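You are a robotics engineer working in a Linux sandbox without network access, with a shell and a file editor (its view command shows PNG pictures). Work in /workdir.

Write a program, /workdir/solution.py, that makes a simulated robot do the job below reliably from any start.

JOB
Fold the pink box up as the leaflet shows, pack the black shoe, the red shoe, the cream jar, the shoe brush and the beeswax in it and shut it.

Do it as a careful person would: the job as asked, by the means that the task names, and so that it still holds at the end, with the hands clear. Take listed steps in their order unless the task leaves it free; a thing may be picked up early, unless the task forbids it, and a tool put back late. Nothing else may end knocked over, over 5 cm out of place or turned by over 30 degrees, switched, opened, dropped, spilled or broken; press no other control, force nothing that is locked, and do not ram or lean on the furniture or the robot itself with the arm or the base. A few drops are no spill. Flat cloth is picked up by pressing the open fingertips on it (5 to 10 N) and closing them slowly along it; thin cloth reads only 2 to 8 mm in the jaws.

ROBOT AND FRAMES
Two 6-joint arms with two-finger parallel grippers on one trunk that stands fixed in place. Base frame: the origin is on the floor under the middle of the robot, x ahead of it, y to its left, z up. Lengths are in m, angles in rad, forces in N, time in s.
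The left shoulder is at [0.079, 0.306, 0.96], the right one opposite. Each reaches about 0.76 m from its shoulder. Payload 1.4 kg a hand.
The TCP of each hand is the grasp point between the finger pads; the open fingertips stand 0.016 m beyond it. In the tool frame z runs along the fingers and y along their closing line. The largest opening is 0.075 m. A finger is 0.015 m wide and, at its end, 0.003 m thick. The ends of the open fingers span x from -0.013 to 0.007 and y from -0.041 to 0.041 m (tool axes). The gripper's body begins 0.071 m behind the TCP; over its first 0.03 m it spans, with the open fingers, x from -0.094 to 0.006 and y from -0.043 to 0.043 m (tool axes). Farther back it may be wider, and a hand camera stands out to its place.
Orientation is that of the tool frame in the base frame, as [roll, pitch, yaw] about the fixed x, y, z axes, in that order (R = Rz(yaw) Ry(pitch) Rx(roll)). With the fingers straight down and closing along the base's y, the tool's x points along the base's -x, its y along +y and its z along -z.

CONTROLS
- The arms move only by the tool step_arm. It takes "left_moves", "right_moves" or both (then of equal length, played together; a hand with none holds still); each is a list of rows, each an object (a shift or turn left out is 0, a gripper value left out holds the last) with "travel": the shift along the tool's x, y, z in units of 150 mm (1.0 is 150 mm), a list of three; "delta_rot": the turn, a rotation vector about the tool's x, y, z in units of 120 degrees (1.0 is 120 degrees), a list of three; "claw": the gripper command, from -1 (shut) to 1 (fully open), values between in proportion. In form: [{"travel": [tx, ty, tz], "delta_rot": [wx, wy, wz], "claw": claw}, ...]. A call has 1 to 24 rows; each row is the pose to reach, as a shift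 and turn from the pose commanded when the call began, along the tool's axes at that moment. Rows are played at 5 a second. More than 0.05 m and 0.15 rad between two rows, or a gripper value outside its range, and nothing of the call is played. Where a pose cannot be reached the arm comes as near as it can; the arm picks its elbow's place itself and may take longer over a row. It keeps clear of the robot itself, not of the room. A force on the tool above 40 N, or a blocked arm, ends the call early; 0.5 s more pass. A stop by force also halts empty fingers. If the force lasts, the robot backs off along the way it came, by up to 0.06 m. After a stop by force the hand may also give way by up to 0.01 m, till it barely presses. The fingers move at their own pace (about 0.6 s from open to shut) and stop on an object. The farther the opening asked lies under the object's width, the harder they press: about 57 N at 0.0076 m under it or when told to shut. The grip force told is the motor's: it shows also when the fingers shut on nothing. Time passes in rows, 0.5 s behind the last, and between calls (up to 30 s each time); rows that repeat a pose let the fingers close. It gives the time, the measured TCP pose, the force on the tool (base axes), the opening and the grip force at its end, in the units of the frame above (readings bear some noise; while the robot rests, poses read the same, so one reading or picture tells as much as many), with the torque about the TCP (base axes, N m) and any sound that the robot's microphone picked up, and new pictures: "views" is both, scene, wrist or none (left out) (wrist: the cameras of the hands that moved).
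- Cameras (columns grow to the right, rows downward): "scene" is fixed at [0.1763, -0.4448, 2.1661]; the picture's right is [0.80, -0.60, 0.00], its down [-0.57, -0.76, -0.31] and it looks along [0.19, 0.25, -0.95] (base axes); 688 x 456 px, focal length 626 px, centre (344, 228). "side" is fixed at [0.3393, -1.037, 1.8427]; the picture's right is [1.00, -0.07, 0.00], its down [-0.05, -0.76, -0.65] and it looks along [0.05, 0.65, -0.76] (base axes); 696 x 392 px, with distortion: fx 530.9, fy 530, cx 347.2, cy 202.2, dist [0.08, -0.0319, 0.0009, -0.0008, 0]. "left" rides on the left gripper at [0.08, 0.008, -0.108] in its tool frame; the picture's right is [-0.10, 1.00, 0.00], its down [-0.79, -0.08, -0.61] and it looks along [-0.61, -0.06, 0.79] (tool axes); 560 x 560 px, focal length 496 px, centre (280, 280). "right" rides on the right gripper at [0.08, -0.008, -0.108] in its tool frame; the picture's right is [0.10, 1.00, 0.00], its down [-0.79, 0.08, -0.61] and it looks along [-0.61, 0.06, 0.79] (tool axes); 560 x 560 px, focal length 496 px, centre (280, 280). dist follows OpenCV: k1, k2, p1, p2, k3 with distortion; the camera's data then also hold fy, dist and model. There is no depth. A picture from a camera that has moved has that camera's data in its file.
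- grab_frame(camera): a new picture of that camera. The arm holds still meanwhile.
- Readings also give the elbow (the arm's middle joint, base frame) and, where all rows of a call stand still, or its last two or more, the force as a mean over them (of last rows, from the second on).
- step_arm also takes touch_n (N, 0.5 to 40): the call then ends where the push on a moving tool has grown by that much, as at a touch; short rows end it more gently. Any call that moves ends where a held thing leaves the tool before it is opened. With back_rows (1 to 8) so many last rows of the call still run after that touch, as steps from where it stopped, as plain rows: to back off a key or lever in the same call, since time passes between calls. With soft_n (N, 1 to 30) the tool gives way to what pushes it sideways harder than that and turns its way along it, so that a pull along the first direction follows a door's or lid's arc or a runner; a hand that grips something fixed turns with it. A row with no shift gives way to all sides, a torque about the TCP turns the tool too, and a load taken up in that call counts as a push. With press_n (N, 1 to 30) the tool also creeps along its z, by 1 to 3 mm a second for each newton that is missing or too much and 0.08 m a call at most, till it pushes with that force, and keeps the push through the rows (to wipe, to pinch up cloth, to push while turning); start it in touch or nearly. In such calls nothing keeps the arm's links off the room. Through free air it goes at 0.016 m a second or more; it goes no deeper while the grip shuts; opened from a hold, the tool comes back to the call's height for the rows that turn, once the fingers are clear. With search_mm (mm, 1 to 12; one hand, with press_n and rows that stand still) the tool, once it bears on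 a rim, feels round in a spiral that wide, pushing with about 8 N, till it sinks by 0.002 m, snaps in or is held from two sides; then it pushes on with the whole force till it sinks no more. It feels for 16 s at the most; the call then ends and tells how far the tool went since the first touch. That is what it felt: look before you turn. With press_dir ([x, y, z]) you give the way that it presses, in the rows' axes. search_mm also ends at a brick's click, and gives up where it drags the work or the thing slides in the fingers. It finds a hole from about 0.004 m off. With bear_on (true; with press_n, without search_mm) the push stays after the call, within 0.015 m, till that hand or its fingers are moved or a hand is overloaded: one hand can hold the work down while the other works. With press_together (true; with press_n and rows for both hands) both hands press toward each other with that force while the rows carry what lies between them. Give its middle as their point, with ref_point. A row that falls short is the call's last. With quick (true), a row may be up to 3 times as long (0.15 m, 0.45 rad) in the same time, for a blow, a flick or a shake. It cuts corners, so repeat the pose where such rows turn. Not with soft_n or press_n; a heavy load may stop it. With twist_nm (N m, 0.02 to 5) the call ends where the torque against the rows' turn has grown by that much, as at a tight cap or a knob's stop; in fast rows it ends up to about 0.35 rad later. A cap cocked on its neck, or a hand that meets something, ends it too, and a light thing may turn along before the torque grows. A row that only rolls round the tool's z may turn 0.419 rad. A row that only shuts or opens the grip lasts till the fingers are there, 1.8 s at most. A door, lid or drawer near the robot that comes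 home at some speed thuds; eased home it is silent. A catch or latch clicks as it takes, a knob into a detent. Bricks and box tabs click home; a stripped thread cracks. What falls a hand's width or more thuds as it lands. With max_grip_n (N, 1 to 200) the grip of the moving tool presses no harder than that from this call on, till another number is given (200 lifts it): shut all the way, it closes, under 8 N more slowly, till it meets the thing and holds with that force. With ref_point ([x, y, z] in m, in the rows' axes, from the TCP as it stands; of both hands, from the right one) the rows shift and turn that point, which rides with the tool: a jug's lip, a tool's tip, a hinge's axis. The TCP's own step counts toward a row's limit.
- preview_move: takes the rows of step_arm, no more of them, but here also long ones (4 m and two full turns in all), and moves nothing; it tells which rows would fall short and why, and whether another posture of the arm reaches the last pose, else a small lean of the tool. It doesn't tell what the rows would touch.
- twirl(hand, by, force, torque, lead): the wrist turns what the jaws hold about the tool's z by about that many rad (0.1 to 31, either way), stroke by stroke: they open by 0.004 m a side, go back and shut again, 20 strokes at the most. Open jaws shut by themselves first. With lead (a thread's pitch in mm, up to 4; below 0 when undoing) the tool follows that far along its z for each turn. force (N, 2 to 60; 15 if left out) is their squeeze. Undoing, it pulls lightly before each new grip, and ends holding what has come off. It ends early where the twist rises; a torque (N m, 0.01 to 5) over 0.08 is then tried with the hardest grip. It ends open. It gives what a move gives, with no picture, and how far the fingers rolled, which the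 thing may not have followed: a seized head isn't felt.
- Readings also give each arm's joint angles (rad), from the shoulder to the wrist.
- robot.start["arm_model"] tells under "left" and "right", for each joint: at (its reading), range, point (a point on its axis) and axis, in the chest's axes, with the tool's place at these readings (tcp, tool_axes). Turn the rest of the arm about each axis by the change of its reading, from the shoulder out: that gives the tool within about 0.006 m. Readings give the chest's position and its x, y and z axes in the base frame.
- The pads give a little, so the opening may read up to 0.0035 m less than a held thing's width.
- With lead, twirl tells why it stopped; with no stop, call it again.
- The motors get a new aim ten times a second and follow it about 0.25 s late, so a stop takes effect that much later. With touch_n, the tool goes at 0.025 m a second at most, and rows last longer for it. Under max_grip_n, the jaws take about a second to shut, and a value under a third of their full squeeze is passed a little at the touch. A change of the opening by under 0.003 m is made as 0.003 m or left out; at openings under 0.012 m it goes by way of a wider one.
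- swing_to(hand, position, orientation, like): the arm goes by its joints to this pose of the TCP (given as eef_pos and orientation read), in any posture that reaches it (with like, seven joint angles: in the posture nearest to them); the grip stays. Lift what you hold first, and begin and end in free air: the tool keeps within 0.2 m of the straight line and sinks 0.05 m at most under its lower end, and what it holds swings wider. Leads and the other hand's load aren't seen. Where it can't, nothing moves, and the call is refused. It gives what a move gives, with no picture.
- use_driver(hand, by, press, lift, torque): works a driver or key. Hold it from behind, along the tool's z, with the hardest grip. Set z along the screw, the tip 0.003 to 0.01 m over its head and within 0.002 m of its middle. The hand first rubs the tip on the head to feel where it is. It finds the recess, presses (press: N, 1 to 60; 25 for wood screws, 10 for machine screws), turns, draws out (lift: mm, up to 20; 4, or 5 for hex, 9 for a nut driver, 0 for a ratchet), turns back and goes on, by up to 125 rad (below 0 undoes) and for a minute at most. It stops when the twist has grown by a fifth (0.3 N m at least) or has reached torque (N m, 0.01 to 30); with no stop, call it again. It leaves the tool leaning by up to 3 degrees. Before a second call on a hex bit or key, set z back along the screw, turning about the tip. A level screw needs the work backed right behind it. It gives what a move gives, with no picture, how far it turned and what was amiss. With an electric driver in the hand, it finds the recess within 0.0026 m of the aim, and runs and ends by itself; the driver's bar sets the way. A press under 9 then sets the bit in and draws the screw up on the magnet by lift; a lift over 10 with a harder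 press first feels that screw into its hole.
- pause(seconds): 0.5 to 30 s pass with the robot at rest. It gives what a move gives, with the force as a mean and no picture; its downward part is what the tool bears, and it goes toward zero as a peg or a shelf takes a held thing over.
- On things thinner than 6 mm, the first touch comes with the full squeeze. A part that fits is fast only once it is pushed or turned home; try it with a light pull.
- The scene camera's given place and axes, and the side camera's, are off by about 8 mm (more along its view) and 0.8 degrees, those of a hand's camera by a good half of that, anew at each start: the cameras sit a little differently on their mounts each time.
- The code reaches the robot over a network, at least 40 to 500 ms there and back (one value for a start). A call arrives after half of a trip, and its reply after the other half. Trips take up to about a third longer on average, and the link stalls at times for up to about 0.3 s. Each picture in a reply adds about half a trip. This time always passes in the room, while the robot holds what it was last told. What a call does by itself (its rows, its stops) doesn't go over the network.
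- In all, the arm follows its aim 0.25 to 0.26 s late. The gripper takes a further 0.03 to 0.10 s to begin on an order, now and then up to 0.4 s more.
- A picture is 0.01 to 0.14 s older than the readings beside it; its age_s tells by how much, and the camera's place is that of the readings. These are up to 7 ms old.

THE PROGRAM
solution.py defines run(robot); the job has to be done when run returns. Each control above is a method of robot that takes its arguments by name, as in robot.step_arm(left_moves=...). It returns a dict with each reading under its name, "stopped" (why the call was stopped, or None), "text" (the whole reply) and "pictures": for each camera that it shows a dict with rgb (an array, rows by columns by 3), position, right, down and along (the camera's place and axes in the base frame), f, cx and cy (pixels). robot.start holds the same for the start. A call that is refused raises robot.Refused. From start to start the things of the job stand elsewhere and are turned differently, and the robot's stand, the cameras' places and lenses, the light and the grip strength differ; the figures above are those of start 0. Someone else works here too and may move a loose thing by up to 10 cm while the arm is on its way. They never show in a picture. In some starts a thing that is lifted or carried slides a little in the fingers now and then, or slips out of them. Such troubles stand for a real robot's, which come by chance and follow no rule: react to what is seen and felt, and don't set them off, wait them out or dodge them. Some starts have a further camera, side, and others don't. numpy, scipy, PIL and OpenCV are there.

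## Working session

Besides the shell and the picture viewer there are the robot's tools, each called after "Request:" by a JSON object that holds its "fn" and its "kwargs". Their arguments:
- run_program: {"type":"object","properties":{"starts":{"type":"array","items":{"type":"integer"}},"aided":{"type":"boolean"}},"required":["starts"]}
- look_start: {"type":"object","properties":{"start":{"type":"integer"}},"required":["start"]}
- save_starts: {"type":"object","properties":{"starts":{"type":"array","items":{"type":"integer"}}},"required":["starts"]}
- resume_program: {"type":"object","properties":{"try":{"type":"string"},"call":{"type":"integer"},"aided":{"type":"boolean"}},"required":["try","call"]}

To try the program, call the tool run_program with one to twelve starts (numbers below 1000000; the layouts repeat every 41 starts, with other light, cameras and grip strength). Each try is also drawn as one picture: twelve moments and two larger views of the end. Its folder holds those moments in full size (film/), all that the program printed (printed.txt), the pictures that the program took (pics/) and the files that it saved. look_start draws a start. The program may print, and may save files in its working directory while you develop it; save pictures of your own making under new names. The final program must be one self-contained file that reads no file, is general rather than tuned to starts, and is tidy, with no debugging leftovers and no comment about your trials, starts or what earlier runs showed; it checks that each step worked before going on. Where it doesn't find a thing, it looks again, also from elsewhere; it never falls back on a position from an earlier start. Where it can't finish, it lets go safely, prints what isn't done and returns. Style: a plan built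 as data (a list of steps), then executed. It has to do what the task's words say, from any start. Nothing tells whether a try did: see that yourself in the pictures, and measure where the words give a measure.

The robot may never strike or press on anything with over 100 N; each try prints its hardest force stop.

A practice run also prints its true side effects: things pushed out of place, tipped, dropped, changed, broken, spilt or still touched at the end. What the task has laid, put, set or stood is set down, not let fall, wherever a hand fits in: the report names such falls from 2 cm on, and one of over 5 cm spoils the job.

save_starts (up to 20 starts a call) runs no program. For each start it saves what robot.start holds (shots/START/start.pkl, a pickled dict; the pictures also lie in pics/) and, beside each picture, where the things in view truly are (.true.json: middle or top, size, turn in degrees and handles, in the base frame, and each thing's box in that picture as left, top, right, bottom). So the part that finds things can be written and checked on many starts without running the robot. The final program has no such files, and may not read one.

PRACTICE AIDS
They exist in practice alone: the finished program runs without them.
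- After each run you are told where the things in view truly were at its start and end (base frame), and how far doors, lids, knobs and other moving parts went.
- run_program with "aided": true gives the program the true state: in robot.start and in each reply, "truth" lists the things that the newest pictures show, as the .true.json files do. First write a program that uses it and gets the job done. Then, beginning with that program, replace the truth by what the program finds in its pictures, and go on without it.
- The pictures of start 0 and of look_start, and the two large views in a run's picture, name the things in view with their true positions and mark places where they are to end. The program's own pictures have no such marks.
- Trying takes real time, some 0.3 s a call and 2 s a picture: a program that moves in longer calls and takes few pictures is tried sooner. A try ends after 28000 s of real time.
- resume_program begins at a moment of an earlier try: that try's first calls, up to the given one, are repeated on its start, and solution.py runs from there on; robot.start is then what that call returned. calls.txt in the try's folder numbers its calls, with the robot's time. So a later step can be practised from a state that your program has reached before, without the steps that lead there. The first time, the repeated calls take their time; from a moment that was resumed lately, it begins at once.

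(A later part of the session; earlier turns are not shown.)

```bash
cd /workdir && cat > y5.py <<'E'
def run(robot):
    global hinges
    cell = begin(robot); DEV.strict = True; w = cell.world
    hinges = lambda: ' '.join('%s%.1f' % (v, DEV.truth[k]['now']) for k, v in SHORT.items() if k in DEV.seen and v in ('FW', 'WT', 'IW', 'FL', 'SL'))
    arm = cell.arms['right']; roll = Roll(arm, cell.saved[0], 1, 0)
    for n in (30, 57, 20, 10, 5, 15):
        arm.move(*[roll.tip(-5, 10, (0, -2), 0, 0)] * 8, step=4, max_grip_n=n); show(('pinch', n), roll); print(arm.reading('grasp_force'), arm.gap())
    for f in (10, 18, 24):
        arm.move(*[roll.tip(-5, 7, (0, -f), 0, 0)] * 2, step=4); show(('push', f), roll); print(arm.reading('grasp_force'))
    arm.move(roll.tip(-5, 4, (0, 0), 0, 0), views='wrist'); show('end', roll)
E
./mk.sh y5.py runs/080_start18/ck_near.pkl
```

```text
call 292
```

Request:
{"fn": "resume_program", "kwargs": {"try": "080_start18", "call": 292, "aided": true}}

```text
start 18: the program ran to its end; ended at 623 s after 10 calls; force stops 0; side effects: sample box is still touched; sample box front is still touched; sample box inner is still touched; picture: runs/081_start18/film.png
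truly, at the start (base frame, m): pink box middle [0.369, -0.078, 0.741], turned -2.0 degrees; black shoe middle [0.467, 0.286, 0.755], turned 96.0 degrees; pink box inside top [0.369, -0.077, 0.743], turned -2.0 degrees; red shoe middle [0.308, 0.339, 0.755], turned -48.0 degrees; cream jar middle [0.199, -0.373, 0.755], turned 26.0 degrees; shoe brush middle [0.521, -0.323, 0.753], turned -135.0 degrees; beeswax middle [0.433, -0.295, 0.751], turned -139.0 degrees; pink box inner wall middle [0.363, -0.215, 0.741], turned to 0.0 degrees (shut 90.0, open 0.0); pink box wall top middle [0.364, -0.192, 0.741], turned to -0.0 degrees (shut 90.0, open 0.0); pink box front wall middle [0.365, -0.168, 0.741], turned to -0.0 degrees (shut 90.0, open 0.0); pink box left front ear middle [0.223, -0.164, 0.741], turned to 0.0 degrees (shut 90.0, open 0.0); pink box left side middle [0.227, -0.072, 0.741], turned to 0.0 degrees (shut 90.0, open 0.0); pink box right front ear middle [0.507, -0.175, 0.741], turned to 0.0 degrees (shut 90.0, open 0.0); orange last forepart middle [0.326, -0.445, 0.767], turned -90.0 degrees; pink box right side middle [0.511, -0.084, 0.741], turned to 0.0 degrees (shut 90.0, open 0.0); pink box back wall middle [0.372, 0.011, 0.741], turned to -0.0 degrees (shut 90.0, open 0.0)
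truly, at the end (base frame, m): pink box middle [0.344, 0.001, 0.741], turned 0.0 degrees; black shoe middle [0.473, 0.293, 0.755], turned 91.0 degrees; pink box inside top [0.344, 0.003, 0.743], turned 0.0 degrees; red shoe middle [0.308, 0.339, 0.755], turned -48.0 degrees; cream jar middle [0.199, -0.373, 0.755], turned 26.0 degrees; shoe brush middle [0.521, -0.323, 0.753], turned -135.0 degrees; beeswax middle [0.433, -0.295, 0.751], turned -139.0 degrees; pink box inner wall middle [0.345, -0.061, 0.764], turned to 100.5 degrees (shut 90.0, open 0.0); pink box front wall middle [0.345, -0.068, 0.762], turned to 89.9 degrees (shut 90.0, open 0.0); pink box wall top middle [0.345, -0.064, 0.783], turned to 80.0 degrees (shut 90.0, open 0.0); pink box back wall middle [0.344, 0.091, 0.741], turned to 0.2 degrees (shut 90.0, open 0.0); pink box left back ear middle [0.245, 0.067, 0.762], turned to 88.7 degrees (shut 90.0, open 0.0); pink box left front ear middle [0.249, -0.065, 0.763], turned to 89.6 degrees (shut 90.0, open 0.0); pink box right front ear middle [0.441, -0.064, 0.763], turned to 89.6 degrees (shut 90.0, open 0.0); pink box left side middle [0.222, 0.0, 0.762], turned to 88.5 degrees (shut 90.0, open 0.0); pink box lid middle [0.343, 0.176, 0.742], turned to -0.2 degrees (shut 90.0, open 0.0)
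truly, parts that move: pink box inner wall turns from 90 (shut) to 0 (open) degrees: 0 at the start, -0.1 to 110.2 on the way, 100.5 at the end; pink box wall top turns from 90 (shut) to 0 (open) degrees: -0 at the start, -0 to 98 on the way, 80 at the end; pink box front wall turns from 90 (shut) to 0 (open) degrees: -0 at the start, -0 to 92 on the way, 89.9 at the end; pink box left front ear turns from 90 (shut) to 0 (open) degrees: 0 at the start, 0 to 113.8 on the way, 89.6 at the end; pink box left side turns from 90 (shut) to 0 (open) degrees: 0 at the start, 0 to 90.2 on the way, 88.5 at the end; pink box right front ear turns from 90 (shut) to 0 (open) degrees: 0 at the start, 0 to 109.5 on the way, 89.6 at the end; pink box right side turns from 90 (shut) to 0 (open) degrees: 0 at the start, 0 to 84.8 on the way, 84.8 at the end; pink box back wall turns from 90 (shut) to 0 (open) degrees: -0 at the start, -0.2 to 0.2 on the way, 0.2 at the end
  ('pinch', 30) tip [-3.6 10.8] P [-0.1 -0.1 -2.4] g12 SL88.0 FL90.2 FW90.6 WT69.1 IW104.1
24.1 12.200000000000001
  ('pinch', 57) tip [-1.9 10.6] P [-0.5 -0.2 -2.4] g8 SL88.1 FL89.6 FW90.0 WT70.0 IW110.2
53.8 8.4
  ('pinch', 20) tip [-1.6 10.5] P [-0.4 -0.1 -2.5] g9 SL88.1 FL89.6 FW90.0 WT70.1 IW110.0
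23.8 8.7
  ('pinch', 10) tip [-1.9 10.6] P [-0.5 -0.2 -2.4] g9 SL88.1 FL89.6 FW90.0 WT70.2 IW109.8
11.9 9.0
  ('pinch', 5) tip [-1.8 10.5] P [-0.5 -0.2 -2.4] g9 SL88.1 FL89.6 FW89.9 WT71.1 IW109.0
6.3 9.299999999999999
  ('pinch', 15) tip [-1.7 10.4] P [-0.4 -0.1 -2.5] g9 SL88.1 FL89.6 FW89.9 WT71.3 IW108.8
15.3 9.0
  ('push', 10) tip [-0.9  9.5] P [ -0.8  -0.3 -11.5] g9 SL88.1 FL89.6 FW89.9 WT72.4 IW107.9
14.8
  ('push', 18) tip [-0.8  8.3] P [ -0.7  -0.3 -18.9] g9 SL88.5 FL89.6 FW89.9 WT79.7 IW100.8
15.5
  !! heard: click, click
  ('push', 24) tip [-0.1  6.3] P [ -0.7  -0.4 -23.9] g9 SL88.5 FL89.6 FW89.9 WT80.0 IW100.5
16.6
  end tip [-2.   7.8] P [-0.6 -0.1 -2. ] g9 SL88.5 FL89.6 FW89.9 WT80.0 IW100.5
```

```bash
cd /workdir
cat > y5.py <<'E'
class LidStroke(Finger):
    WIDTH, LEAN, GAP = 201.7, 4.0, 74.0
    def beside(self, height, force=(0, 0), off=5.0):
        return self.at(self.WIDTH + off, height - CARD / 2, self.LEAN, self.GAP, force)
    def along_arc(self, angle, rest, overlap, most):
        need = np.interp(angle, (rest, 24 + rest * 0.5, 90), (0, 260, 220)) / self.WIDTH
        inward = min(most, max(need, 2.0 if rest == 0 else 0) / max(sin(angle), 0.01))
        lift = (need - inward * sin(angle)) / max(cos(angle), 0.3)
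        x, z = self.WIDTH * cos(angle) + CARD / 2 * sin(angle), self.WIDTH * sin(angle) - CARD / 2 * cos(angle)
        return self.at(x - 0.6 * min(angle, 24) / 24, z - overlap, self.LEAN, self.GAP, (-inward, lift))
    def outline(self):
        return [self.beside(60), self.along_arc(0, 0, 0, 7), self.along_arc(25, 0, 0, 7), self.along_arc(60, 5, 9, 5), self.along_arc(100, 5, 9, 5)]
def lid_options(cell):
    frame = crease_frame(cell.world, "back wall")
    strokes = [LidStroke(arm, frame, sense, pitch) for arm in cell.arms.values() for sense in (1, -1) for pitch in (-30, -20, -10, 0, 10, 20)]
    return ([(s, s.outline(), abs(s.pitch) / 8) for s in strokes], holds(cell, [(x, y) for x in (-50, 0, 50) for y in (-10, 20)], (70, 90, 110), (0, 2, -15)),
            raised(cell.world))
def run(robot):
    global hinges
    cell = begin(robot); DEV.strict = True; w = cell.world
    hinges = lambda: ' '.join('%s%.1f' % (v, DEV.truth[k]['now']) for k, v in SHORT.items() if k in DEV.seen and v in ('FW', 'WT', 'IW', 'BW', 'LID', 'FLAP'))
    arm = cell.arms['right']; roll = Roll(arm, cell.saved[0], 1, 0)
    for n in (57, 15):
        arm.move(*[roll.tip(-5, 10, (0, -2), 0, 0)] * 8, step=4, max_grip_n=n)
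    for f in (18, 24):
        arm.move(*[roll.tip(-5, 7, (0, -f), 0, 0)] * 2, step=4); show(('push', f), roll)
    arm.move(*[roll.tip(-5, 8, (0, 0), 0, 0)] * 2, *[roll.tip(-15, 8, gap=28, lean=0)] * 3, max_grip_n=200); show('open', roll)
    arm.move(roll.tip(-15, 70, gap=28, lean=0)); show('rel', roll)
    left = cell.arms['left']; g = left.goal; left.move(Pose(g.tool), step=8); left.move(Pose(shift(z=65) @ g.tool))
    park(cell)
    for n, a in (('front wall', 90), ('wall top', 82), ('inner wall', 98)): w.set_angle(n, a, 0.05)
    scene(cell); checkpoint(cell, 'front')
    score, s, hold = arrange(*lid_options(cell)); note('lid', score, s, hold); arm = s.arm
    take_places(cell, s, s.beside(60), hold); frame = s.frame
    meet_edge(s, 6)
    for a in (4, 10, 16, 20, 24, 28):
        arm.move(s.along_arc(a - 2, 0, 0, 6), s.along_arc(a, 0, 0, 6), step=5); show(a, s)
    arm.move(*[s.along_arc(a, 4, 0, 6) for a in range(26, 3, -2)], s.beside(10), step=8); show('back', s)
    s.frame = frame
    arm.move(s.beside(2), *[s.along_arc(a, 4, 9, 5) for a in range(4, 31, 3)], step=8); show(30, s)
    for b in (45, 60, 75, 90, 102): arm.move(*[s.along_arc(a, 4, 9, 5) for a in range(b - 12, b + 1, 3)], step=12); show(b, s)
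    cell.call('pause', seconds=5)
    arm.move(*[s.along_arc(a, 52, 9, 5) for a in range(95, 39, -5)], step=20); show('back', s)
    arm.move(Pose(shift(z=50) @ arm.goal.tool))
    leave_places(cell, s, hold); w.set_angle('back wall', 52, 6); w.set_angle('lid', 2, 3); scene(cell); checkpoint(cell, 'lid')
E
./mk.sh y5.py runs/080_start18/ck_near.pkl && python3 dryrun.py | tail -3
```

```text
call 292
== lid score 2 left {'sense': -1, 'along': 0.0, 'pitch': -10} (array([-50., -10.]), [0.17, 0.47, -0.87])
dry ok 332 calls 3 s
```

Request:
{"fn": "resume_program", "kwargs": {"try": "080_start18", "call": 292, "aided": true}}

```text
start 18: the program ran to its end; ended at 700 s after 47 calls; force stops 0; side effects: none; picture: runs/082_start18/film.png
truly, at the start (base frame, m): pink box middle [0.369, -0.078, 0.741], turned -2.0 degrees; black shoe middle [0.467, 0.286, 0.755], turned 96.0 degrees; pink box inside top [0.369, -0.077, 0.743], turned -2.0 degrees; red shoe middle [0.308, 0.339, 0.755], turned -48.0 degrees; cream jar middle [0.199, -0.373, 0.755], turned 26.0 degrees; shoe brush middle [0.521, -0.323, 0.753], turned -135.0 degrees; beeswax middle [0.433, -0.295, 0.751], turned -139.0 degrees; pink box inner wall middle [0.363, -0.215, 0.741], turned to 0.0 degrees (shut 90.0, open 0.0); pink box wall top middle [0.364, -0.192, 0.741], turned to -0.0 degrees (shut 90.0, open 0.0); pink box front wall middle [0.365, -0.168, 0.741], turned to -0.0 degrees (shut 90.0, open 0.0); pink box left front ear middle [0.223, -0.164, 0.741], turned to 0.0 degrees (shut 90.0, open 0.0); pink box left side middle [0.227, -0.072, 0.741], turned to 0.0 degrees (shut 90.0, open 0.0); pink box right front ear middle [0.507, -0.175, 0.741], turned to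 0.0 degrees (shut 90.0, open 0.0); orange last forepart middle [0.326, -0.445, 0.767], turned -90.0 degrees; pink box right side middle [0.511, -0.084, 0.741], turned to 0.0 degrees (shut 90.0, open 0.0); pink box back wall middle [0.372, 0.011, 0.741], turned to -0.0 degrees (shut 90.0, open 0.0)
truly, at the end (base frame, m): pink box middle [0.345, 0.001, 0.741], turned 0.0 degrees; black shoe middle [0.473, 0.293, 0.755], turned 91.0 degrees; pink box inside top [0.345, 0.003, 0.743], turned 0.0 degrees; red shoe middle [0.308, 0.339, 0.755], turned -48.0 degrees; cream jar middle [0.199, -0.373, 0.755], turned 26.0 degrees; shoe brush middle [0.521, -0.323, 0.753], turned -135.0 degrees; beeswax middle [0.433, -0.295, 0.751], turned -139.0 degrees; red last forepart middle [0.327, -0.53, 0.767], turned -90.0 degrees; green last forepart middle [0.326, -0.615, 0.767], turned -90.0 degrees; orange last forepart middle [0.326, -0.445, 0.767], turned -90.0 degrees; yellow last forepart middle [0.471, -0.53, 0.767], turned -90.0 degrees; blue last forepart middle [0.471, -0.615, 0.767], turned -90.0 degrees; pink box lid flap middle [0.343, 0.256, 0.742], turned to 1.0 degrees (shut 90.0, open 0.0)
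truly, parts that move: pink box inner wall turns from 90 (shut) to 0 (open) degrees: 0 at the start, 0 to 110.4 on the way, 63 at the end; pink box wall top turns from 90 (shut) to 0 (open) degrees: -0 at the start, -0 to 74.4 on the way, 55.2 at the end; pink box front wall turns from 90 (shut) to 0 (open) degrees: -0 at the start, -0 to 90 on the way, 51.5 at the end; pink box left front ear turns from 90 (shut) to 0 (open) degrees: 0 at the start, 0 to 90 on the way, 86.8 at the end; pink box left side turns from 90 (shut) to 0 (open) degrees: 0 at the start, 0 to 88.2 on the way, 85.8 at the end; pink box right front ear turns from 90 (shut) to 0 (open) degrees: 0 at the start, 0 to 0 on the way, 0 at the end; pink box right side turns from 90 (shut) to 0 (open) degrees: 0 at the start, 0 to 86.2 on the way, 86.1 at the end; pink box back wall turns from 90 (shut) to 0 (open) degrees: -0 at the start, -0 to 13 on the way, 0.5 at the end
  ('push', 18) tip [-1.   9.7] P [ -0.8  -0.2 -19.7] g8 FW90.0 WT69.9 IW110.3 BW0.2 LID-0.1
  ('push', 24) tip [-1.1  9. ] P [ -0.8  -0.2 -25.3] g8 FW90.0 WT70.0 IW110.2 BW0.2 LID-0.2
  open tip [-19.1  11.2] P [ 0.3  0.2 -1.6] g28 FW87.5 WT69.5 IW87.1 BW0.2 LID-0.2
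  rel tip [-15.8  69.4] P [0.3 0.2 0.4] g28 FW52.8 WT55.2 IW63.0 BW0.3 LID-0.3
scene 0.50 [348.5   5.6   0.3] SL88 SR87 FL89 FR91 BL89 BR89 FW90 WT82 IW98 | 345 1 z741 yaw0 t0 FLAP0.3
CHECKPOINT front call 304 t624
== lid score 2 left {'sense': -1, 'along': 0.0, 'pitch': -10} (array([-50., -10.]), [0.17, 0.47, -0.87])
  down tip [204.9  -1.5] P [ 0.1  0.  -2.6] g75 FW52.6 WT55.2 IW63.0 BW0.2 LID-0.2 FLAP0.3
  push tip [198.8  -1.4] P [-5.4 -0.1 -2.4] g75 FW52.6 WT55.2 IW63.0 BW0.2 LID-0.2 FLAP0.3
  anch tip [201.8  -1.6] P [-5.9  0.1 -1.7] g75 FW52.5 WT55.2 IW63.0 BW0.2 LID-0.2 FLAP0.3
  4 tip [201.   12.7] P [-6.   0.  -0.2] g75 FW52.5 WT55.2 IW63.0 BW2.2 LID2.3 FLAP0.3
  10 tip [198.3  33.4] P [-6.   0.3  0.1] g75 FW52.5 WT55.2 IW63.0 BW5.4 LID5.7 FLAP0.3
  16 tip [193.1  54. ] P [-6.1  0.4 -0.2] g75 FW52.5 WT55.2 IW63.0 BW8.5 LID9.4 FLAP0.6
  20 tip [188.5  68.7] P [-5.8  0.1 -1.6] g75 FW52.5 WT55.2 IW63.0 BW10.9 LID11.7 FLAP1.3
  24 tip [183.3  80.6] P [-4.8  0.1 -0.6] g75 FW52.5 WT55.2 IW63.0 BW13.0 LID13.4 FLAP1.8
  28 tip [162.4  92.8] P [-1.6 -0.2 -0.6] g75 FW52.5 WT55.2 IW63.0 BW0.5 LID-0.7 FLAP1.0
  back tip [205.1   9.3] P [ 0.2 -0.1 -0.8] g75 FW52.5 WT55.2 IW63.0 BW0.5 LID-0.7 FLAP1.0
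  30 tip [165.1  85.2] P [-0.  -0.2 -0.7] g75 FW52.4 WT55.2 IW63.0 BW0.5 LID-0.7 FLAP1.0
  45 tip [134.4 132.3] P [-0.  -0.1  0.3] g75 FW52.4 WT55.2 IW63.0 BW0.5 LID-0.7
  60 tip [ 94.5 165.8] P [-0.1 -0.1 -0.4] g75 FW52.4 WT55.2 IW63.0 BW0.5 LID-0.7
  75 tip [ 46.5 187.2] P [-0.2 -0.2 -0.8] g75 FW52.4 WT55.2 IW63.0 BW0.5 LID-0.7
  90 tip [ 14.9 197.2] P [-3.2  0.6 -1.9] g75 FW52.4 WT55.2 IW63.0 BW0.5 LID-0.7
  !! the right forearm leant on something, up to 9 N
  102 tip [  7.8 204.9] P [-7.9  1.  -6. ] g74 FW51.5 WT55.2 IW63.0 BW0.5 LID-0.7
  !! the right forearm leant on something, up to 9 N
  !! the right forearm leant on something, up to 9 N
  back tip [154.8 119.1] P [0.  0.1 0.5] g75 FW51.5 WT55.2 IW63.0 BW0.5 LID-0.7 FLAP1.0
scene 0.19 [349.4   5.1   0.1] SL88 SR87 FL89 FR91 BL89 BR89 FW90 WT82 IW98 BW52 LID2 | 345 1 z741 yaw0 t0 FLAP1.0
CHECKPOINT lid call 339 t700
```

```bash
cd /workdir && cat > y5.py <<'E'
class LidStroke(Finger):
    LEAN, GAP = 4.0, 74.0
    def beside(self, height, force=(0, 0), off=5.0):
        return self.at(self.WIDTH + off, height - CARD / 2, self.LEAN, self.GAP, force)
    def along_arc(self, angle, rest, overlap, most):
        need = np.interp(angle, (rest, self.SPRING + rest, 90), (0, 260, 220)) / self.WIDTH
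        inward = min(most, max(need, 2.0 if rest == 0 else 0) / max(sin(angle), 0.01))
        lift = (need - inward * sin(angle)) / max(cos(angle), 0.3)
        x, z = self.WIDTH * cos(angle) + CARD / 2 * sin(angle), self.WIDTH * sin(angle) - CARD / 2 * cos(angle)
        return self.at(x, z - overlap, self.LEAN + max(angle - 45, 0) * 0.5, self.GAP, (-inward, lift))
class Lid1(LidStroke):
    WIDTH, SPRING = 160.6, 15
    def outline(self): return [self.beside(60), self.along_arc(0, 0, 0, 7), self.along_arc(30, 0, 0, 7)]
class Lid2(LidStroke):
    WIDTH, SPRING = 201.5, 24
    def outline(self): return [self.beside(60), self.along_arc(0, 0, 0, 7)] + [self.along_arc(a, 5, 9, 5) for a in (30, 60, 80, 105)]
def lid_options(cell, kind, name, spots, force):
    frame = crease_frame(cell.world, name)
    strokes = [kind(arm, frame, sense, pitch) for arm in cell.arms.values() for sense in (1, -1) for pitch in (-30, -20, -10, 0, 10, 20)]
    return ([(s, s.outline(), abs(s.pitch) / 8) for s in strokes], holds(cell, spots, (70, 90, 110), force), raised(cell.world))
def run(robot):
    global hinges
    cell = begin(robot); DEV.strict = True; w = cell.world
    hinges = lambda: ' '.join('%s%.1f' % (v, DEV.truth[k]['now']) for k, v in SHORT.items() if k in DEV.seen and v in ('FW', 'WT', 'IW'))
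    arm = cell.arms['right']; roll = Roll(arm, cell.saved[0], 1, 0)
    arm.move(*[roll.tip(-5, 10, (0, -2), 0, 0)] * 6, step=4, max_grip_n=200)
    for n in (25, 20, 15, 12, 9):
        arm.move(*[roll.tip(-5, 8, (0, -23), 0, 0)] * 6, step=4, max_grip_n=n); show(('push', n), roll); print(arm.reading('grasp_force'))
        if 'click' in cell.readings['text']: break
    arm.move(*[roll.tip(-5, 8, (0, 0), 0, 0)] * 2, *[roll.tip(-15, 8, gap=28, lean=0)] * 3, max_grip_n=200); show('open', roll)
    arm.move(roll.tip(-15, 70, gap=28, lean=0)); show('rel', roll)
    assert now('front wall') > 80
    left = cell.arms['left']; g = left.goal; left.move(Pose(g.tool), step=8); left.move(Pose(shift(z=65) @ g.tool))
    park(cell)
    for n, a in (('front wall', 90), ('wall top', 82), ('inner wall', 98)): w.set_angle(n, a, 0.05)
    scene(cell); checkpoint(cell, 'front')
    hinges = lambda: ' '.join('%s%.1f' % (v, DEV.truth[k]['now']) for k, v in SHORT.items() if k in DEV.seen and v in ('BW', 'LID', 'FLAP'))
    score, s, hold = arrange(*lid_options(cell, Lid1, 'lid', [(x, 93) for x in (-25, 0, 25)], (0, 2, -18))); note('lid', score, s, hold); arm = s.arm
    take_places(cell, s, s.beside(60), hold)
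    meet_edge(s, 6)
    for a in (8, 16, 20, 24, 28):
        arm.move(s.along_arc(a - 2, 0, 0, 6), s.along_arc(a, 0, 0, 6), step=5); show(a, s)
    arm.move(*[s.along_arc(a, 9, 0, 6) for a in range(26, 3, -2)], s.beside(10), s.beside(60), step=8); show('back', s)
    leave_places(cell, s, hold); w.set_angle('lid', 9, 4)
    score, s, hold = arrange(*lid_options(cell, Lid2, 'back wall', [(x, y) for x in (-50, 0, 50) for y in (-35, -10)], (0, 1, -10))); note('lid', score, s, hold); arm = s.arm
    take_places(cell, s, s.beside(60), hold)
    arm.move(s.beside(5), *[s.along_arc(a, 7, 9, 5) for a in range(4, 31, 3)], step=8); show(30, s)
    for b in (45, 60, 75, 90, 105): arm.move(*[s.along_arc(a, 7, 9, 5) for a in range(b - 12, b + 1, 3)], step=12); show(b, s)
    cell.call('pause', seconds=5)
    arm.move(*[s.along_arc(a, 58, 9, 5) for a in range(95, 44, -5)], step=20); show('back', s)
    arm.move(Pose(shift(z=50) @ arm.goal.tool))
    leave_places(cell, s, hold); w.set_angle('back wall', 52, 6); w.set_angle('lid', 9, 4); scene(cell); checkpoint(cell, 'lid')
E
./mk.sh y5.py runs/080_start18/ck_near.pkl && sed -i 's/now = lambda n: 8.0/now = lambda n: 88.0/' dryrun.py && python3 dryrun.py | tail -3
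```

```text
call 292
== lid score 10 left {'sense': -1, 'along': 0.0, 'pitch': 0} (array([ 0., 93.]), [0.0, 0.5, -0.87])
== lid score 3 left {'sense': -1, 'along': 0.0, 'pitch': -10} (array([-50., -10.]), [0.17, 0.47, -0.87])
dry ok 342 calls 4 s
```

```bash
cd /workdir && python3 - <<'E'
s=open('y5.py').read()
s=s.replace("    WIDTH, SPRING = 201.5, 24\n","    WIDTH, SPRING, GAP = 201.5, 24, 0.0\n    def at(self, x, z, *a): return Finger.at(self, x + 4, z, *a)\n")
s=s.replace("for x in (-50, 0, 50) for y in (-35, -10)]","for x in (-50, 0, 50) for y in (-40, -20)]")
open('y5.py','w').write(s)
E
./mk.sh y5.py runs/080_start18/ck_near.pkl && python3 dryrun.py | tail -3
```

```text
call 292
== lid score 10 left {'sense': -1, 'along': 0.0, 'pitch': 0} (array([ 0., 93.]), [0.0, 0.5, -0.87])
== lid score 3 left {'sense': -1, 'along': 0.0, 'pitch': 0} (array([-50., -20.]), [-0.0, 0.0, -1.0])
dry ok 342 calls 4 s
```

```bash
cd /workdir && cat > t1.py <<'E'
exec(open('dry.py').read()); load('runs/082_start18/ck_front.pkl')
src=open('y5.py').read(); exec(src[:src.index('def run')])
ways,hs,ob=lid_options(cell, Lid2, 'back wall', [(x, y) for x in (-50, 0, 50) for y in (-40, -20)], (0, 1, -10))
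for s,poses,c in ways:
    r=[Sweep(s.arm,[p],ob).room for p in poses]
    if min(r)>-20: print(s.arm.hand,s.sense,s.pitch,np.array(r), [np.round(s.arm.plan(p)[1],1).tolist() for p in poses[-1:]])
E
python3 t1.py
```

```text
left -1 -30 [22. 22. 22. 22. 22. 22.] [[-0.6, -0.0, 0.6, 0.2, -0.2, -0.9]]
left -1 -20 [22. 22. 22. 22. 22. 22.] [[-0.5, 0.1, 0.5, 0.4, -0.3, -0.8]]
left -1 -10 [22. 22. 22. 22. 22. 22.] [[-0.5, 0.2, 0.3, 0.6, -0.5, -0.7]]
left -1 0 [22. 22. 22. 22. 22. 22.] [[-0.5, 0.3, 0.1, 0.8, -0.6, -0.6]]
left -1 10 [22. 22. 22. 22. 22. 22.] [[-0.4, 0.5, -0.1, 1.1, -0.7, -0.5]]
left -1 20 [22.  20.9 22.   3.1  1.5 18.8] [[-0.4, 0.7, -0.3, 1.3, -0.7, -0.4]]
```

```bash
cd /workdir && python3 - <<'E'
s=open('y5.py').read()
s=s.replace("strokes = [kind(arm, frame, sense, pitch) for arm in cell.arms.values() for sense in (1, -1) for pitch in (-30, -20, -10, 0, 10, 20)]","strokes = [kind(arm, frame, sense, pitch, al) for arm in cell.arms.values() for sense in (1, -1) for pitch in (-30, -15, 0, 15) for al in ((0,) if kind is Lid1 else (-80, 0, 80))]")
open('y5.py','w').write(s)
E
./mk.sh y5.py runs/080_start18/ck_near.pkl && python3 dryrun.py | tail -3
```

```text
call 292
== lid score 10 left {'sense': -1, 'along': 0, 'pitch': 0} (array([ 0., 93.]), [0.0, 0.5, -0.87])
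== lid score 3 left {'sense': -1, 'along': 0, 'pitch': 0} (array([-50., -20.]), [-0.0, 0.0, -1.0])
dry ok 342 calls 3 s
```

```bash
cd /workdir && cat > t1.py <<'E'
exec(open('dry.py').read()); load('runs/082_start18/ck_front.pkl')
src=open('y5.py').read(); exec(src[:src.index('def run')])
ways,hs,ob=lid_options(cell, Lid2, 'back wall', [(x, y) for x in (-50, 0, 50) for y in (-40, -20)], (0, 1, -10))
print(w.state[:17])
H=usable(hs,ob)
for h,s,c in H[:8]: print(h.arm.hand, apply(inverse(w.box())@h.frame,(0,0,0)), h.turn[:3,2], s.room)
W=usable(ways,ob)
for h,s,c in W[:6]: print(h.arm.hand, h.pitch,h.along, s.room, [round(s.beside(x[1])) for x in H if x[0].arm is not h.arm][:10])
E
python3 t1.py
```

```text
[348.5   5.6   0.3  90.   82.   98.    0.    0.    0.   88.   89.   89.    0.   87.4  90.7  89.    0. ]
right [-50. -20.   3.] [ 0.  0. -1.] 22.0
right [  0. -20.   3.] [ 0.  0. -1.] 22.0
right [ 50. -20.   3.] [ 0.  0. -1.] 22.0
right [-50. -20.   3.] [ 0.   0.3 -1. ] 22.0
right [  0. -20.   3.] [ 0.   0.3 -1. ] 22.0
right [  0. -20.   3.] [-0.  -0.3 -1. ] 22.0
right [ 50. -20.   3.] [ 0.   0.3 -1. ] 22.0
right [-50. -40.   3.] [ 0.  0. -1.] 20.564230746305604
left 0 -80 22.0 [42, 8, -27, 49, -5, 0, -25, 51, 3, -25]
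left 0 0 22.0 [-10, -29, -31, -30, -12, -40, 7, -12, -20, -19]
left -15 -80 22.0 [10, 0, -30, 40, -1, -9, -21, 27, 2, -24]
left -15 0 22.0 [-20, -31, -22, -25, -7, -42, 9, -11, -22, -9]
left 15 80 22.0 [-46, -45, -33, -8, -4, -37, -13, -28, -35, -24]
left -30 -80 22.0 [-19, -10, -31, 23, -9, -20, -22, 0, -9, -27]
```

```bash
cd /workdir && sed -i 's/force), raised(cell.world))/force), raised(cell.world, "lid", "lid flap", "left wing", "right wing"))/' y5.py && ./mk.sh y5.py runs/080_start18/ck_near.pkl && python3 dryrun.py | tail -3
```

```text
call 292
== lid score 10 left {'sense': -1, 'along': 0, 'pitch': 0} (array([ 0., 93.]), [0.0, 0.5, -0.87])
== lid score 22 left {'sense': -1, 'along': -80, 'pitch': 0} (array([-50., -20.]), [0.0, 0.0, -1.0])
dry ok 342 calls 3 s
```

Request:
{"fn": "resume_program", "kwargs": {"try": "080_start18", "call": 292, "aided": true}}

```text
start 18: the program ran to its end; ended at 730 s after 62 calls; force stops 0; side effects: none; picture: runs/083_start18/film.png
truly, at the start (base frame, m): pink box middle [0.369, -0.078, 0.741], turned -2.0 degrees; black shoe middle [0.467, 0.286, 0.755], turned 96.0 degrees; pink box inside top [0.369, -0.077, 0.743], turned -2.0 degrees; red shoe middle [0.308, 0.339, 0.755], turned -48.0 degrees; cream jar middle [0.199, -0.373, 0.755], turned 26.0 degrees; shoe brush middle [0.521, -0.323, 0.753], turned -135.0 degrees; beeswax middle [0.433, -0.295, 0.751], turned -139.0 degrees; pink box inner wall middle [0.363, -0.215, 0.741], turned to 0.0 degrees (shut 90.0, open 0.0); pink box wall top middle [0.364, -0.192, 0.741], turned to -0.0 degrees (shut 90.0, open 0.0); pink box front wall middle [0.365, -0.168, 0.741], turned to -0.0 degrees (shut 90.0, open 0.0); pink box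 left front ear middle [0.223, -0.164, 0.741], turned to 0.0 degrees (shut 90.0, open 0.0); pink box left side middle [0.227, -0.072, 0.741], turned to 0.0 degrees (shut 90.0, open 0.0); pink box right front ear middle [0.507, -0.175, 0.741], turned to 0.0 degrees (shut 90.0, open 0.0); orange last forepart middle [0.326, -0.445, 0.767], turned -90.0 degrees; pink box right side middle [0.511, -0.084, 0.741], turned to 0.0 degrees (shut 90.0, open 0.0); pink box back wall middle [0.372, 0.011, 0.741], turned to -0.0 degrees (shut 90.0, open 0.0)
truly, at the end (base frame, m): pink box middle [0.345, 0.001, 0.741], turned 0.0 degrees; black shoe middle [0.474, 0.294, 0.755], turned 90.0 degrees; pink box inside top [0.345, 0.003, 0.743], turned 0.0 degrees; red shoe middle [0.308, 0.339, 0.755], turned -48.0 degrees; cream jar middle [0.199, -0.373, 0.755], turned 26.0 degrees; shoe brush middle [0.521, -0.323, 0.753], turned -135.0 degrees; beeswax middle [0.433, -0.295, 0.751], turned -139.0 degrees; red last forepart middle [0.327, -0.53, 0.767], turned -90.0 degrees; green last forepart middle [0.326, -0.615, 0.767], turned -90.0 degrees; orange last forepart middle [0.326, -0.445, 0.767], turned -90.0 degrees; yellow last forepart middle [0.471, -0.53, 0.767], turned -90.0 degrees; blue last forepart middle [0.471, -0.615, 0.767], turned -90.0 degrees; pink box lid flap middle [0.343, 0.255, 0.756], turned to 0.2 degrees (shut 90.0, open 0.0); pink box left lid wing middle [0.211, 0.177, 0.748], turned to 0.3 degrees (shut 90.0, open 0.0)
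truly, parts that move: pink box inner wall turns from 90 (shut) to 0 (open) degrees: 0 at the start, 0 to 110.4 on the way, 64.1 at the end; pink box wall top turns from 90 (shut) to 0 (open) degrees: -0 at the start, -0 to 74.4 on the way, 54.1 at the end; pink box front wall turns from 90 (shut) to 0 (open) degrees: -0 at the start, -0 to 90 on the way, 52.3 at the end; pink box left front ear turns from 90 (shut) to 0 (open) degrees: 0 at the start, 0 to 90 on the way, 87.5 at the end; pink box left side turns from 90 (shut) to 0 (open) degrees: 0 at the start, 0 to 88.2 on the way, 85.6 at the end; pink box right front ear turns from 90 (shut) to 0 (open) degrees: 0 at the start, 0 to 0 on the way, 0 at the end; pink box right side turns from 90 (shut) to 0 (open) degrees: 0 at the start, 0 to 86.1 on the way, 86 at the end; pink box back wall turns from 90 (shut) to 0 (open) degrees: -0 at the start, -0.1 to 0.2 on the way, 0 at the end
  ('push', 25) tip [-0.9  9.4] P [ -0.7  -0.3 -24. ] g8 FW90.0 WT69.9 IW110.2
38.8
  ('push', 20) tip [-0.7  9.3] P [ -0.8  -0.3 -24. ] g8 FW90.0 WT70.0 IW110.1
39.3
  ('push', 15) tip [-0.7  9.3] P [ -0.8  -0.3 -24. ] g9 FW90.0 WT70.1 IW110.1
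39.0
  ('push', 12) tip [-0.7  9.3] P [ -0.8  -0.3 -24. ] g9 FW90.0 WT70.1 IW110.0
39.2
  ('push', 9) tip [-0.7  9.3] P [ -0.8  -0.3 -24. ] g9 FW90.0 WT70.2 IW109.9
39.1
  open tip [-14.5   7.1] P [ 0.2 -0.1  0.6] g28 FW89.6 WT69.9 IW107.8
  rel tip [-14.5  70. ] P [ 0. -0.  0.] g28 FW89.6 WT70.0 IW107.7
scene 0.49 [348.5   5.6   0.3] SL88 SR87 FL89 FR91 BL89 BR89 FW90 WT82 IW98 | 345 1 z742 yaw0 t0 
CHECKPOINT front call 306 t629
== lid score 10 left {'sense': -1, 'along': 0, 'pitch': 0} (array([ 0., 93.]), [0.0, 0.5, -0.87])
  down tip [165.2  -1.5] P [ 0.   0.1 -2. ] g75 BW0.0 LID0.0 FLAP0.3
  push tip [158.   -1.3] P [-5.5 -0.1 -2.4] g75 BW0.0 LID0.0 FLAP0.3
  anch tip [160.5  -1.2] P [-5.7 -0.1 -2.4] g75 BW0.0 LID0.0 FLAP0.3
  8 tip [159.5  19.2] P [-5.9 -0.2  1.1] g75 BW-0.0 LID7.2 FLAP0.3
  16 tip [155.   41.5] P [-6.  -0.2  0.8] g75 BW0.0 LID14.9 FLAP2.2
  20 tip [152.1  52.2] P [-5.9 -0.2  0.4] g75 BW0.0 LID18.8 FLAP2.2
  24 tip [148.2  62.1] P [-5.2 -0.1  0.8] g75 BW0.0 LID22.5 FLAP2.3
  28 tip [143.2  72.9] P [-4.6 -0.2  0.2] g75 BW0.0 LID26.7 FLAP2.3
  back tip [166.6  57.6] P [-0.3 -0.1  0.7] g75 BW-0.1 LID5.6 FLAP0.3
== lid score 22 left {'sense': -1, 'along': -80, 'pitch': 0} (array([-50., -20.]), [0.0, 0.0, -1.0])
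  30 tip [170.5  83.4] P [-0.1 -0.2  0.8] g0 BW0.0 LID5.6 FLAP0.2
  45 tip [139.2 131.5] P [-0.1 -0.4  0.4] g0 BW0.0 LID5.6 FLAP0.2
  60 tip [ 97.5 164.7] P [ 0.4 -0.2  0.5] g0 BW0.0
  75 tip [ 51.3 186.7] P [0.1 0.1 0.2] g0 BW0.0 LID5.6
  90 tip [ -0.3 195.1] P [-0.  -0.  -0.1] g0 BW0.0 LID5.6
  105 tip [-51.6 188.2] P [-0.1 -0.2  0. ] g0 BW0.0 LID5.6
  back tip [148.8 132.8] P [-0.1  0.  -0.4] g0 BW0.0 FLAP0.2
scene 0.14 [351.    5.8   0.4] SL88 SR87 FL89 FR91 BL89 BR89 FW90 WT82 IW98 BW52 LID9 | 345 1 z741 yaw0 t0 FLAP0.2
CHECKPOINT lid call 354 t730
```

```bash
cd /workdir && cat > y6.py <<'E'
def run(robot):
    global hinges
    cell = begin(robot); DEV.strict = True; w = cell.world
    hinges = lambda: ' '.join('%s%.1f' % (v, DEV.truth[k]['now']) for k, v in SHORT.items() if k in DEV.seen and v in ('FW', 'WT', 'IW'))
    arm = cell.arms['right']; roll = Roll(arm, cell.saved[0], 1, 0)
    def go(g, f=2, z=10, n=4, **o):
        arm.move(*[roll.tip(-4.5 - max(g - 9, 0) / 2, z, (0, -f), g, 0)] * n, step=4, **o); print(g, f, o, 'F', arm.reading('grasp_force'), 'g%.1f' % arm.gap(), 'z%.1f' % roll.place()[1], hinges())
    go(0); go(6); go(0); go(8); go(0); go(10); go(0); go(20); go(7); go(20); go(0, n=8, max_grip_n=15); go(0, max_grip_n=57); go(0, max_grip_n=15); go(0, max_grip_n=15); go(0, max_grip_n=200)
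    go(8); go(8, 12, 8); go(8, 23, 8); go(8, 23, 5)
E
./mk.sh y6.py runs/080_start18/ck_near.pkl
```

```text
call 292
```

Request:
{"fn": "resume_program", "kwargs": {"try": "080_start18", "call": 292, "aided": true}}

```text
start 18: the program ran to its end; ended at 638 s after 19 calls; force stops 0; side effects: sample box is still touched; sample box front is still touched; sample box inner is still touched; picture: runs/084_start18/film.png
truly, at the start (base frame, m): pink box middle [0.369, -0.078, 0.741], turned -2.0 degrees; black shoe middle [0.467, 0.286, 0.755], turned 96.0 degrees; pink box inside top [0.369, -0.077, 0.743], turned -2.0 degrees; red shoe middle [0.308, 0.339, 0.755], turned -48.0 degrees; cream jar middle [0.199, -0.373, 0.755], turned 26.0 degrees; shoe brush middle [0.521, -0.323, 0.753], turned -135.0 degrees; beeswax middle [0.433, -0.295, 0.751], turned -139.0 degrees; pink box inner wall middle [0.363, -0.215, 0.741], turned to 0.0 degrees (shut 90.0, open 0.0); pink box wall top middle [0.364, -0.192, 0.741], turned to -0.0 degrees (shut 90.0, open 0.0); pink box front wall middle [0.365, -0.168, 0.741], turned to -0.0 degrees (shut 90.0, open 0.0); pink box left front ear middle [0.223, -0.164, 0.741], turned to 0.0 degrees (shut 90.0, open 0.0); pink box left side middle [0.227, -0.072, 0.741], turned to 0.0 degrees (shut 90.0, open 0.0); pink box right front ear middle [0.507, -0.175, 0.741], turned to 0.0 degrees (shut 90.0, open 0.0); orange last forepart middle [0.326, -0.445, 0.767], turned -90.0 degrees; pink box right side middle [0.511, -0.084, 0.741], turned to 0.0 degrees (shut 90.0, open 0.0); pink box back wall middle [0.372, 0.011, 0.741], turned to -0.0 degrees (shut 90.0, open 0.0)
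truly, at the end (base frame, m): pink box middle [0.344, 0.0, 0.741], turned 0.0 degrees; black shoe middle [0.473, 0.293, 0.755], turned 91.0 degrees; pink box inside top [0.344, 0.002, 0.743], turned 0.0 degrees; red shoe middle [0.308, 0.339, 0.755], turned -48.0 degrees; cream jar middle [0.199, -0.373, 0.755], turned 26.0 degrees; shoe brush middle [0.521, -0.323, 0.753], turned -135.0 degrees; beeswax middle [0.433, -0.295, 0.751], turned -139.0 degrees; pink box front wall middle [0.345, -0.069, 0.762], turned to 89.9 degrees (shut 90.0, open 0.0); pink box inner wall middle [0.345, -0.062, 0.765], turned to 108.9 degrees (shut 90.0, open 0.0); pink box wall top middle [0.345, -0.065, 0.784], turned to 71.3 degrees (shut 90.0, open 0.0); pink box back wall middle [0.344, 0.09, 0.741], turned to 0.2 degrees (shut 90.0, open 0.0); pink box left back ear middle [0.245, 0.066, 0.763], turned to 88.7 degrees (shut 90.0, open 0.0); pink box left front ear middle [0.248, -0.066, 0.763], turned to 89.6 degrees (shut 90.0, open 0.0); pink box left side middle [0.222, 0.0, 0.762], turned to 88.1 degrees (shut 90.0, open 0.0); pink box lid middle [0.343, 0.175, 0.742], turned to -0.2 degrees (shut 90.0, open 0.0); pink box right back ear middle [0.443, 0.069, 0.763], turned to 85.3 degrees (shut 90.0, open 0.0)
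truly, parts that move: pink box inner wall turns from 90 (shut) to 0 (open) degrees: 0 at the start, 0 to 110.1 on the way, 108.9 at the end; pink box wall top turns from 90 (shut) to 0 (open) degrees: -0 at the start, -0 to 74.4 on the way, 71.3 at the end; pink box front wall turns from 90 (shut) to 0 (open) degrees: -0 at the start, -0 to 90.2 on the way, 89.9 at the end; pink box left front ear turns from 90 (shut) to 0 (open) degrees: 0 at the start, 0 to 90 on the way, 89.6 at the end; pink box left side turns from 90 (shut) to 0 (open) degrees: 0 at the start, 0 to 88.2 on the way, 88.1 at the end; pink box right front ear turns from 90 (shut) to 0 (open) degrees: 0 at the start, 0 to 0 on the way, 0 at the end; pink box right side turns from 90 (shut) to 0 (open) degrees: 0 at the start, 0 to 0 on the way, 0 at the end; pink box back wall turns from 90 (shut) to 0 (open) degrees: -0 at the start, -0 to 0.2 on the way, 0.2 at the end
0 2 {} F 41.9 g8.4 z10.8 FW90.0 WT70.0 IW110.1
6 2 {} F 22.6 g8.7 z11.1 FW90.0 WT70.1 IW110.0
0 2 {} F 54.4 g8.4 z10.9 FW90.2 WT70.1 IW110.1
8 2 {} F 8.9 g9.3 z10.9 FW89.9 WT71.6 IW108.5
0 2 {} F 53.9 g8.4 z10.8 FW90.1 WT71.6 IW108.6
10 2 {} F 19.0 g9.0 z7.9 FW89.9 WT70.5 IW109.6
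0 2 {} F 54.5 g8.4 z7.7 FW90.2 WT70.9 IW109.4
20 2 {} F 0.1 g20.3 z5.6 FW89.6 WT70.0 IW107.9
7 2 {} F 16.0 g9.0 z5.6 FW89.9 WT70.7 IW109.4
20 2 {} F 0.0 g20.0 z5.0 FW89.6 WT69.9 IW108.2
0 2 {'max_grip_n': 15} F 16.3 g9.0 z5.6 FW90.1 WT71.2 IW108.9
0 2 {'max_grip_n': 57} F 15.7 g9.0 z5.6 FW90.0 WT71.3 IW108.9
0 2 {'max_grip_n': 15} F 16.5 g9.0 z5.6 FW90.0 WT71.4 IW108.8
0 2 {'max_grip_n': 15} F 16.4 g9.0 z5.6 FW90.0 WT71.4 IW108.8
0 2 {'max_grip_n': 200} F 16.3 g9.0 z5.6 FW90.0 WT71.4 IW108.8
8 2 {} F 36.4 g8.7 z5.8 FW89.9 WT71.1 IW109.1
8 12 {} F 36.3 g8.7 z5.0 FW89.9 WT71.1 IW109.2
8 23 {} F 35.7 g8.7 z4.0 FW89.9 WT71.2 IW109.0
8 23 {} F 35.7 g8.7 z3.9 FW89.9 WT71.3 IW109.0
```

```bash
cd /workdir && python3 - <<'E'
s=open('y5.py').read()
a=s.index("    arm.move(*[roll.tip(-5, 10, (0, -2), 0, 0)] * 6"); b=s.index("    arm.move(roll.tip(-15, 70")
s=s[:a]+'''    def go(g, f=0, z=10, n=4, **o):
        arm.move(*[roll.tip(-4.5 - max(g - 9, 0) / 2, z, (0, -f), g, 0)] * n, step=4, **o); print(g, f, o, 'F', arm.reading('grasp_force'), 'g%.1f' % arm.gap(), 'z%.1f' % roll.place()[1], hinges())
    go(0)
    for n in (16, 19, 13, 16, 21):
        go(20, z=13); go(0, z=13, n=8, max_grip_n=n); go(0, 22, 5)
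        if 'click' in cell.readings['text']: break
    go(0, 0, 6, n=1); go(28, 0, 8, max_grip_n=200)
'''+s[b:]
s=s.replace("    assert now('front wall') > 80\n","    assert now('wall top') > 76\n")
s=s.replace("for a in (8, 16, 20, 24, 28):","for a in (8, 16, 24, 28, 32, 36):").replace("range(26, 3, -2)","range(34, 3, -2)")
s=s.replace("WIDTH, SPRING, GAP = 201.5, 24, 0.0","WIDTH, SPRING, GAP, LEAN = 201.5, 24, 0.0, 15.0").replace("x + 4, z","x + 2, z")
s=s.replace("    arm.move(s.beside(5), *[s.along_arc(a, 7, 9, 5) for a in range(4, 31, 3)], step=8); show(30, s)","    arm.move(s.beside(20), s.beside(8), s.beside(8, (-3, 0), 0), step=8); show('met', s); arm.move(*[s.along_arc(a, 0, 9, 5) for a in range(7, 31, 3)], step=8); show(30, s); assert s.push()[0] < -1")
s=s.replace("self.LEAN + max(angle - 45, 0) * 0.5","self.LEAN + max(angle - 60, 0) * 0.5")
open('y5.py','w').write(s)
E
./mk.sh y5.py runs/080_start18/ck_near.pkl && python3 dryrun.py | tail -3
```

```text
call 292
== lid score 10 left {'sense': -1, 'along': 0, 'pitch': 0} (array([ 0., 93.]), [0.0, 0.5, -0.87])
== lid score 22 left {'sense': -1, 'along': -80, 'pitch': 0} (array([-50., -20.]), [0.0, 0.0, -1.0])
dry ok 356 calls 4 s
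```

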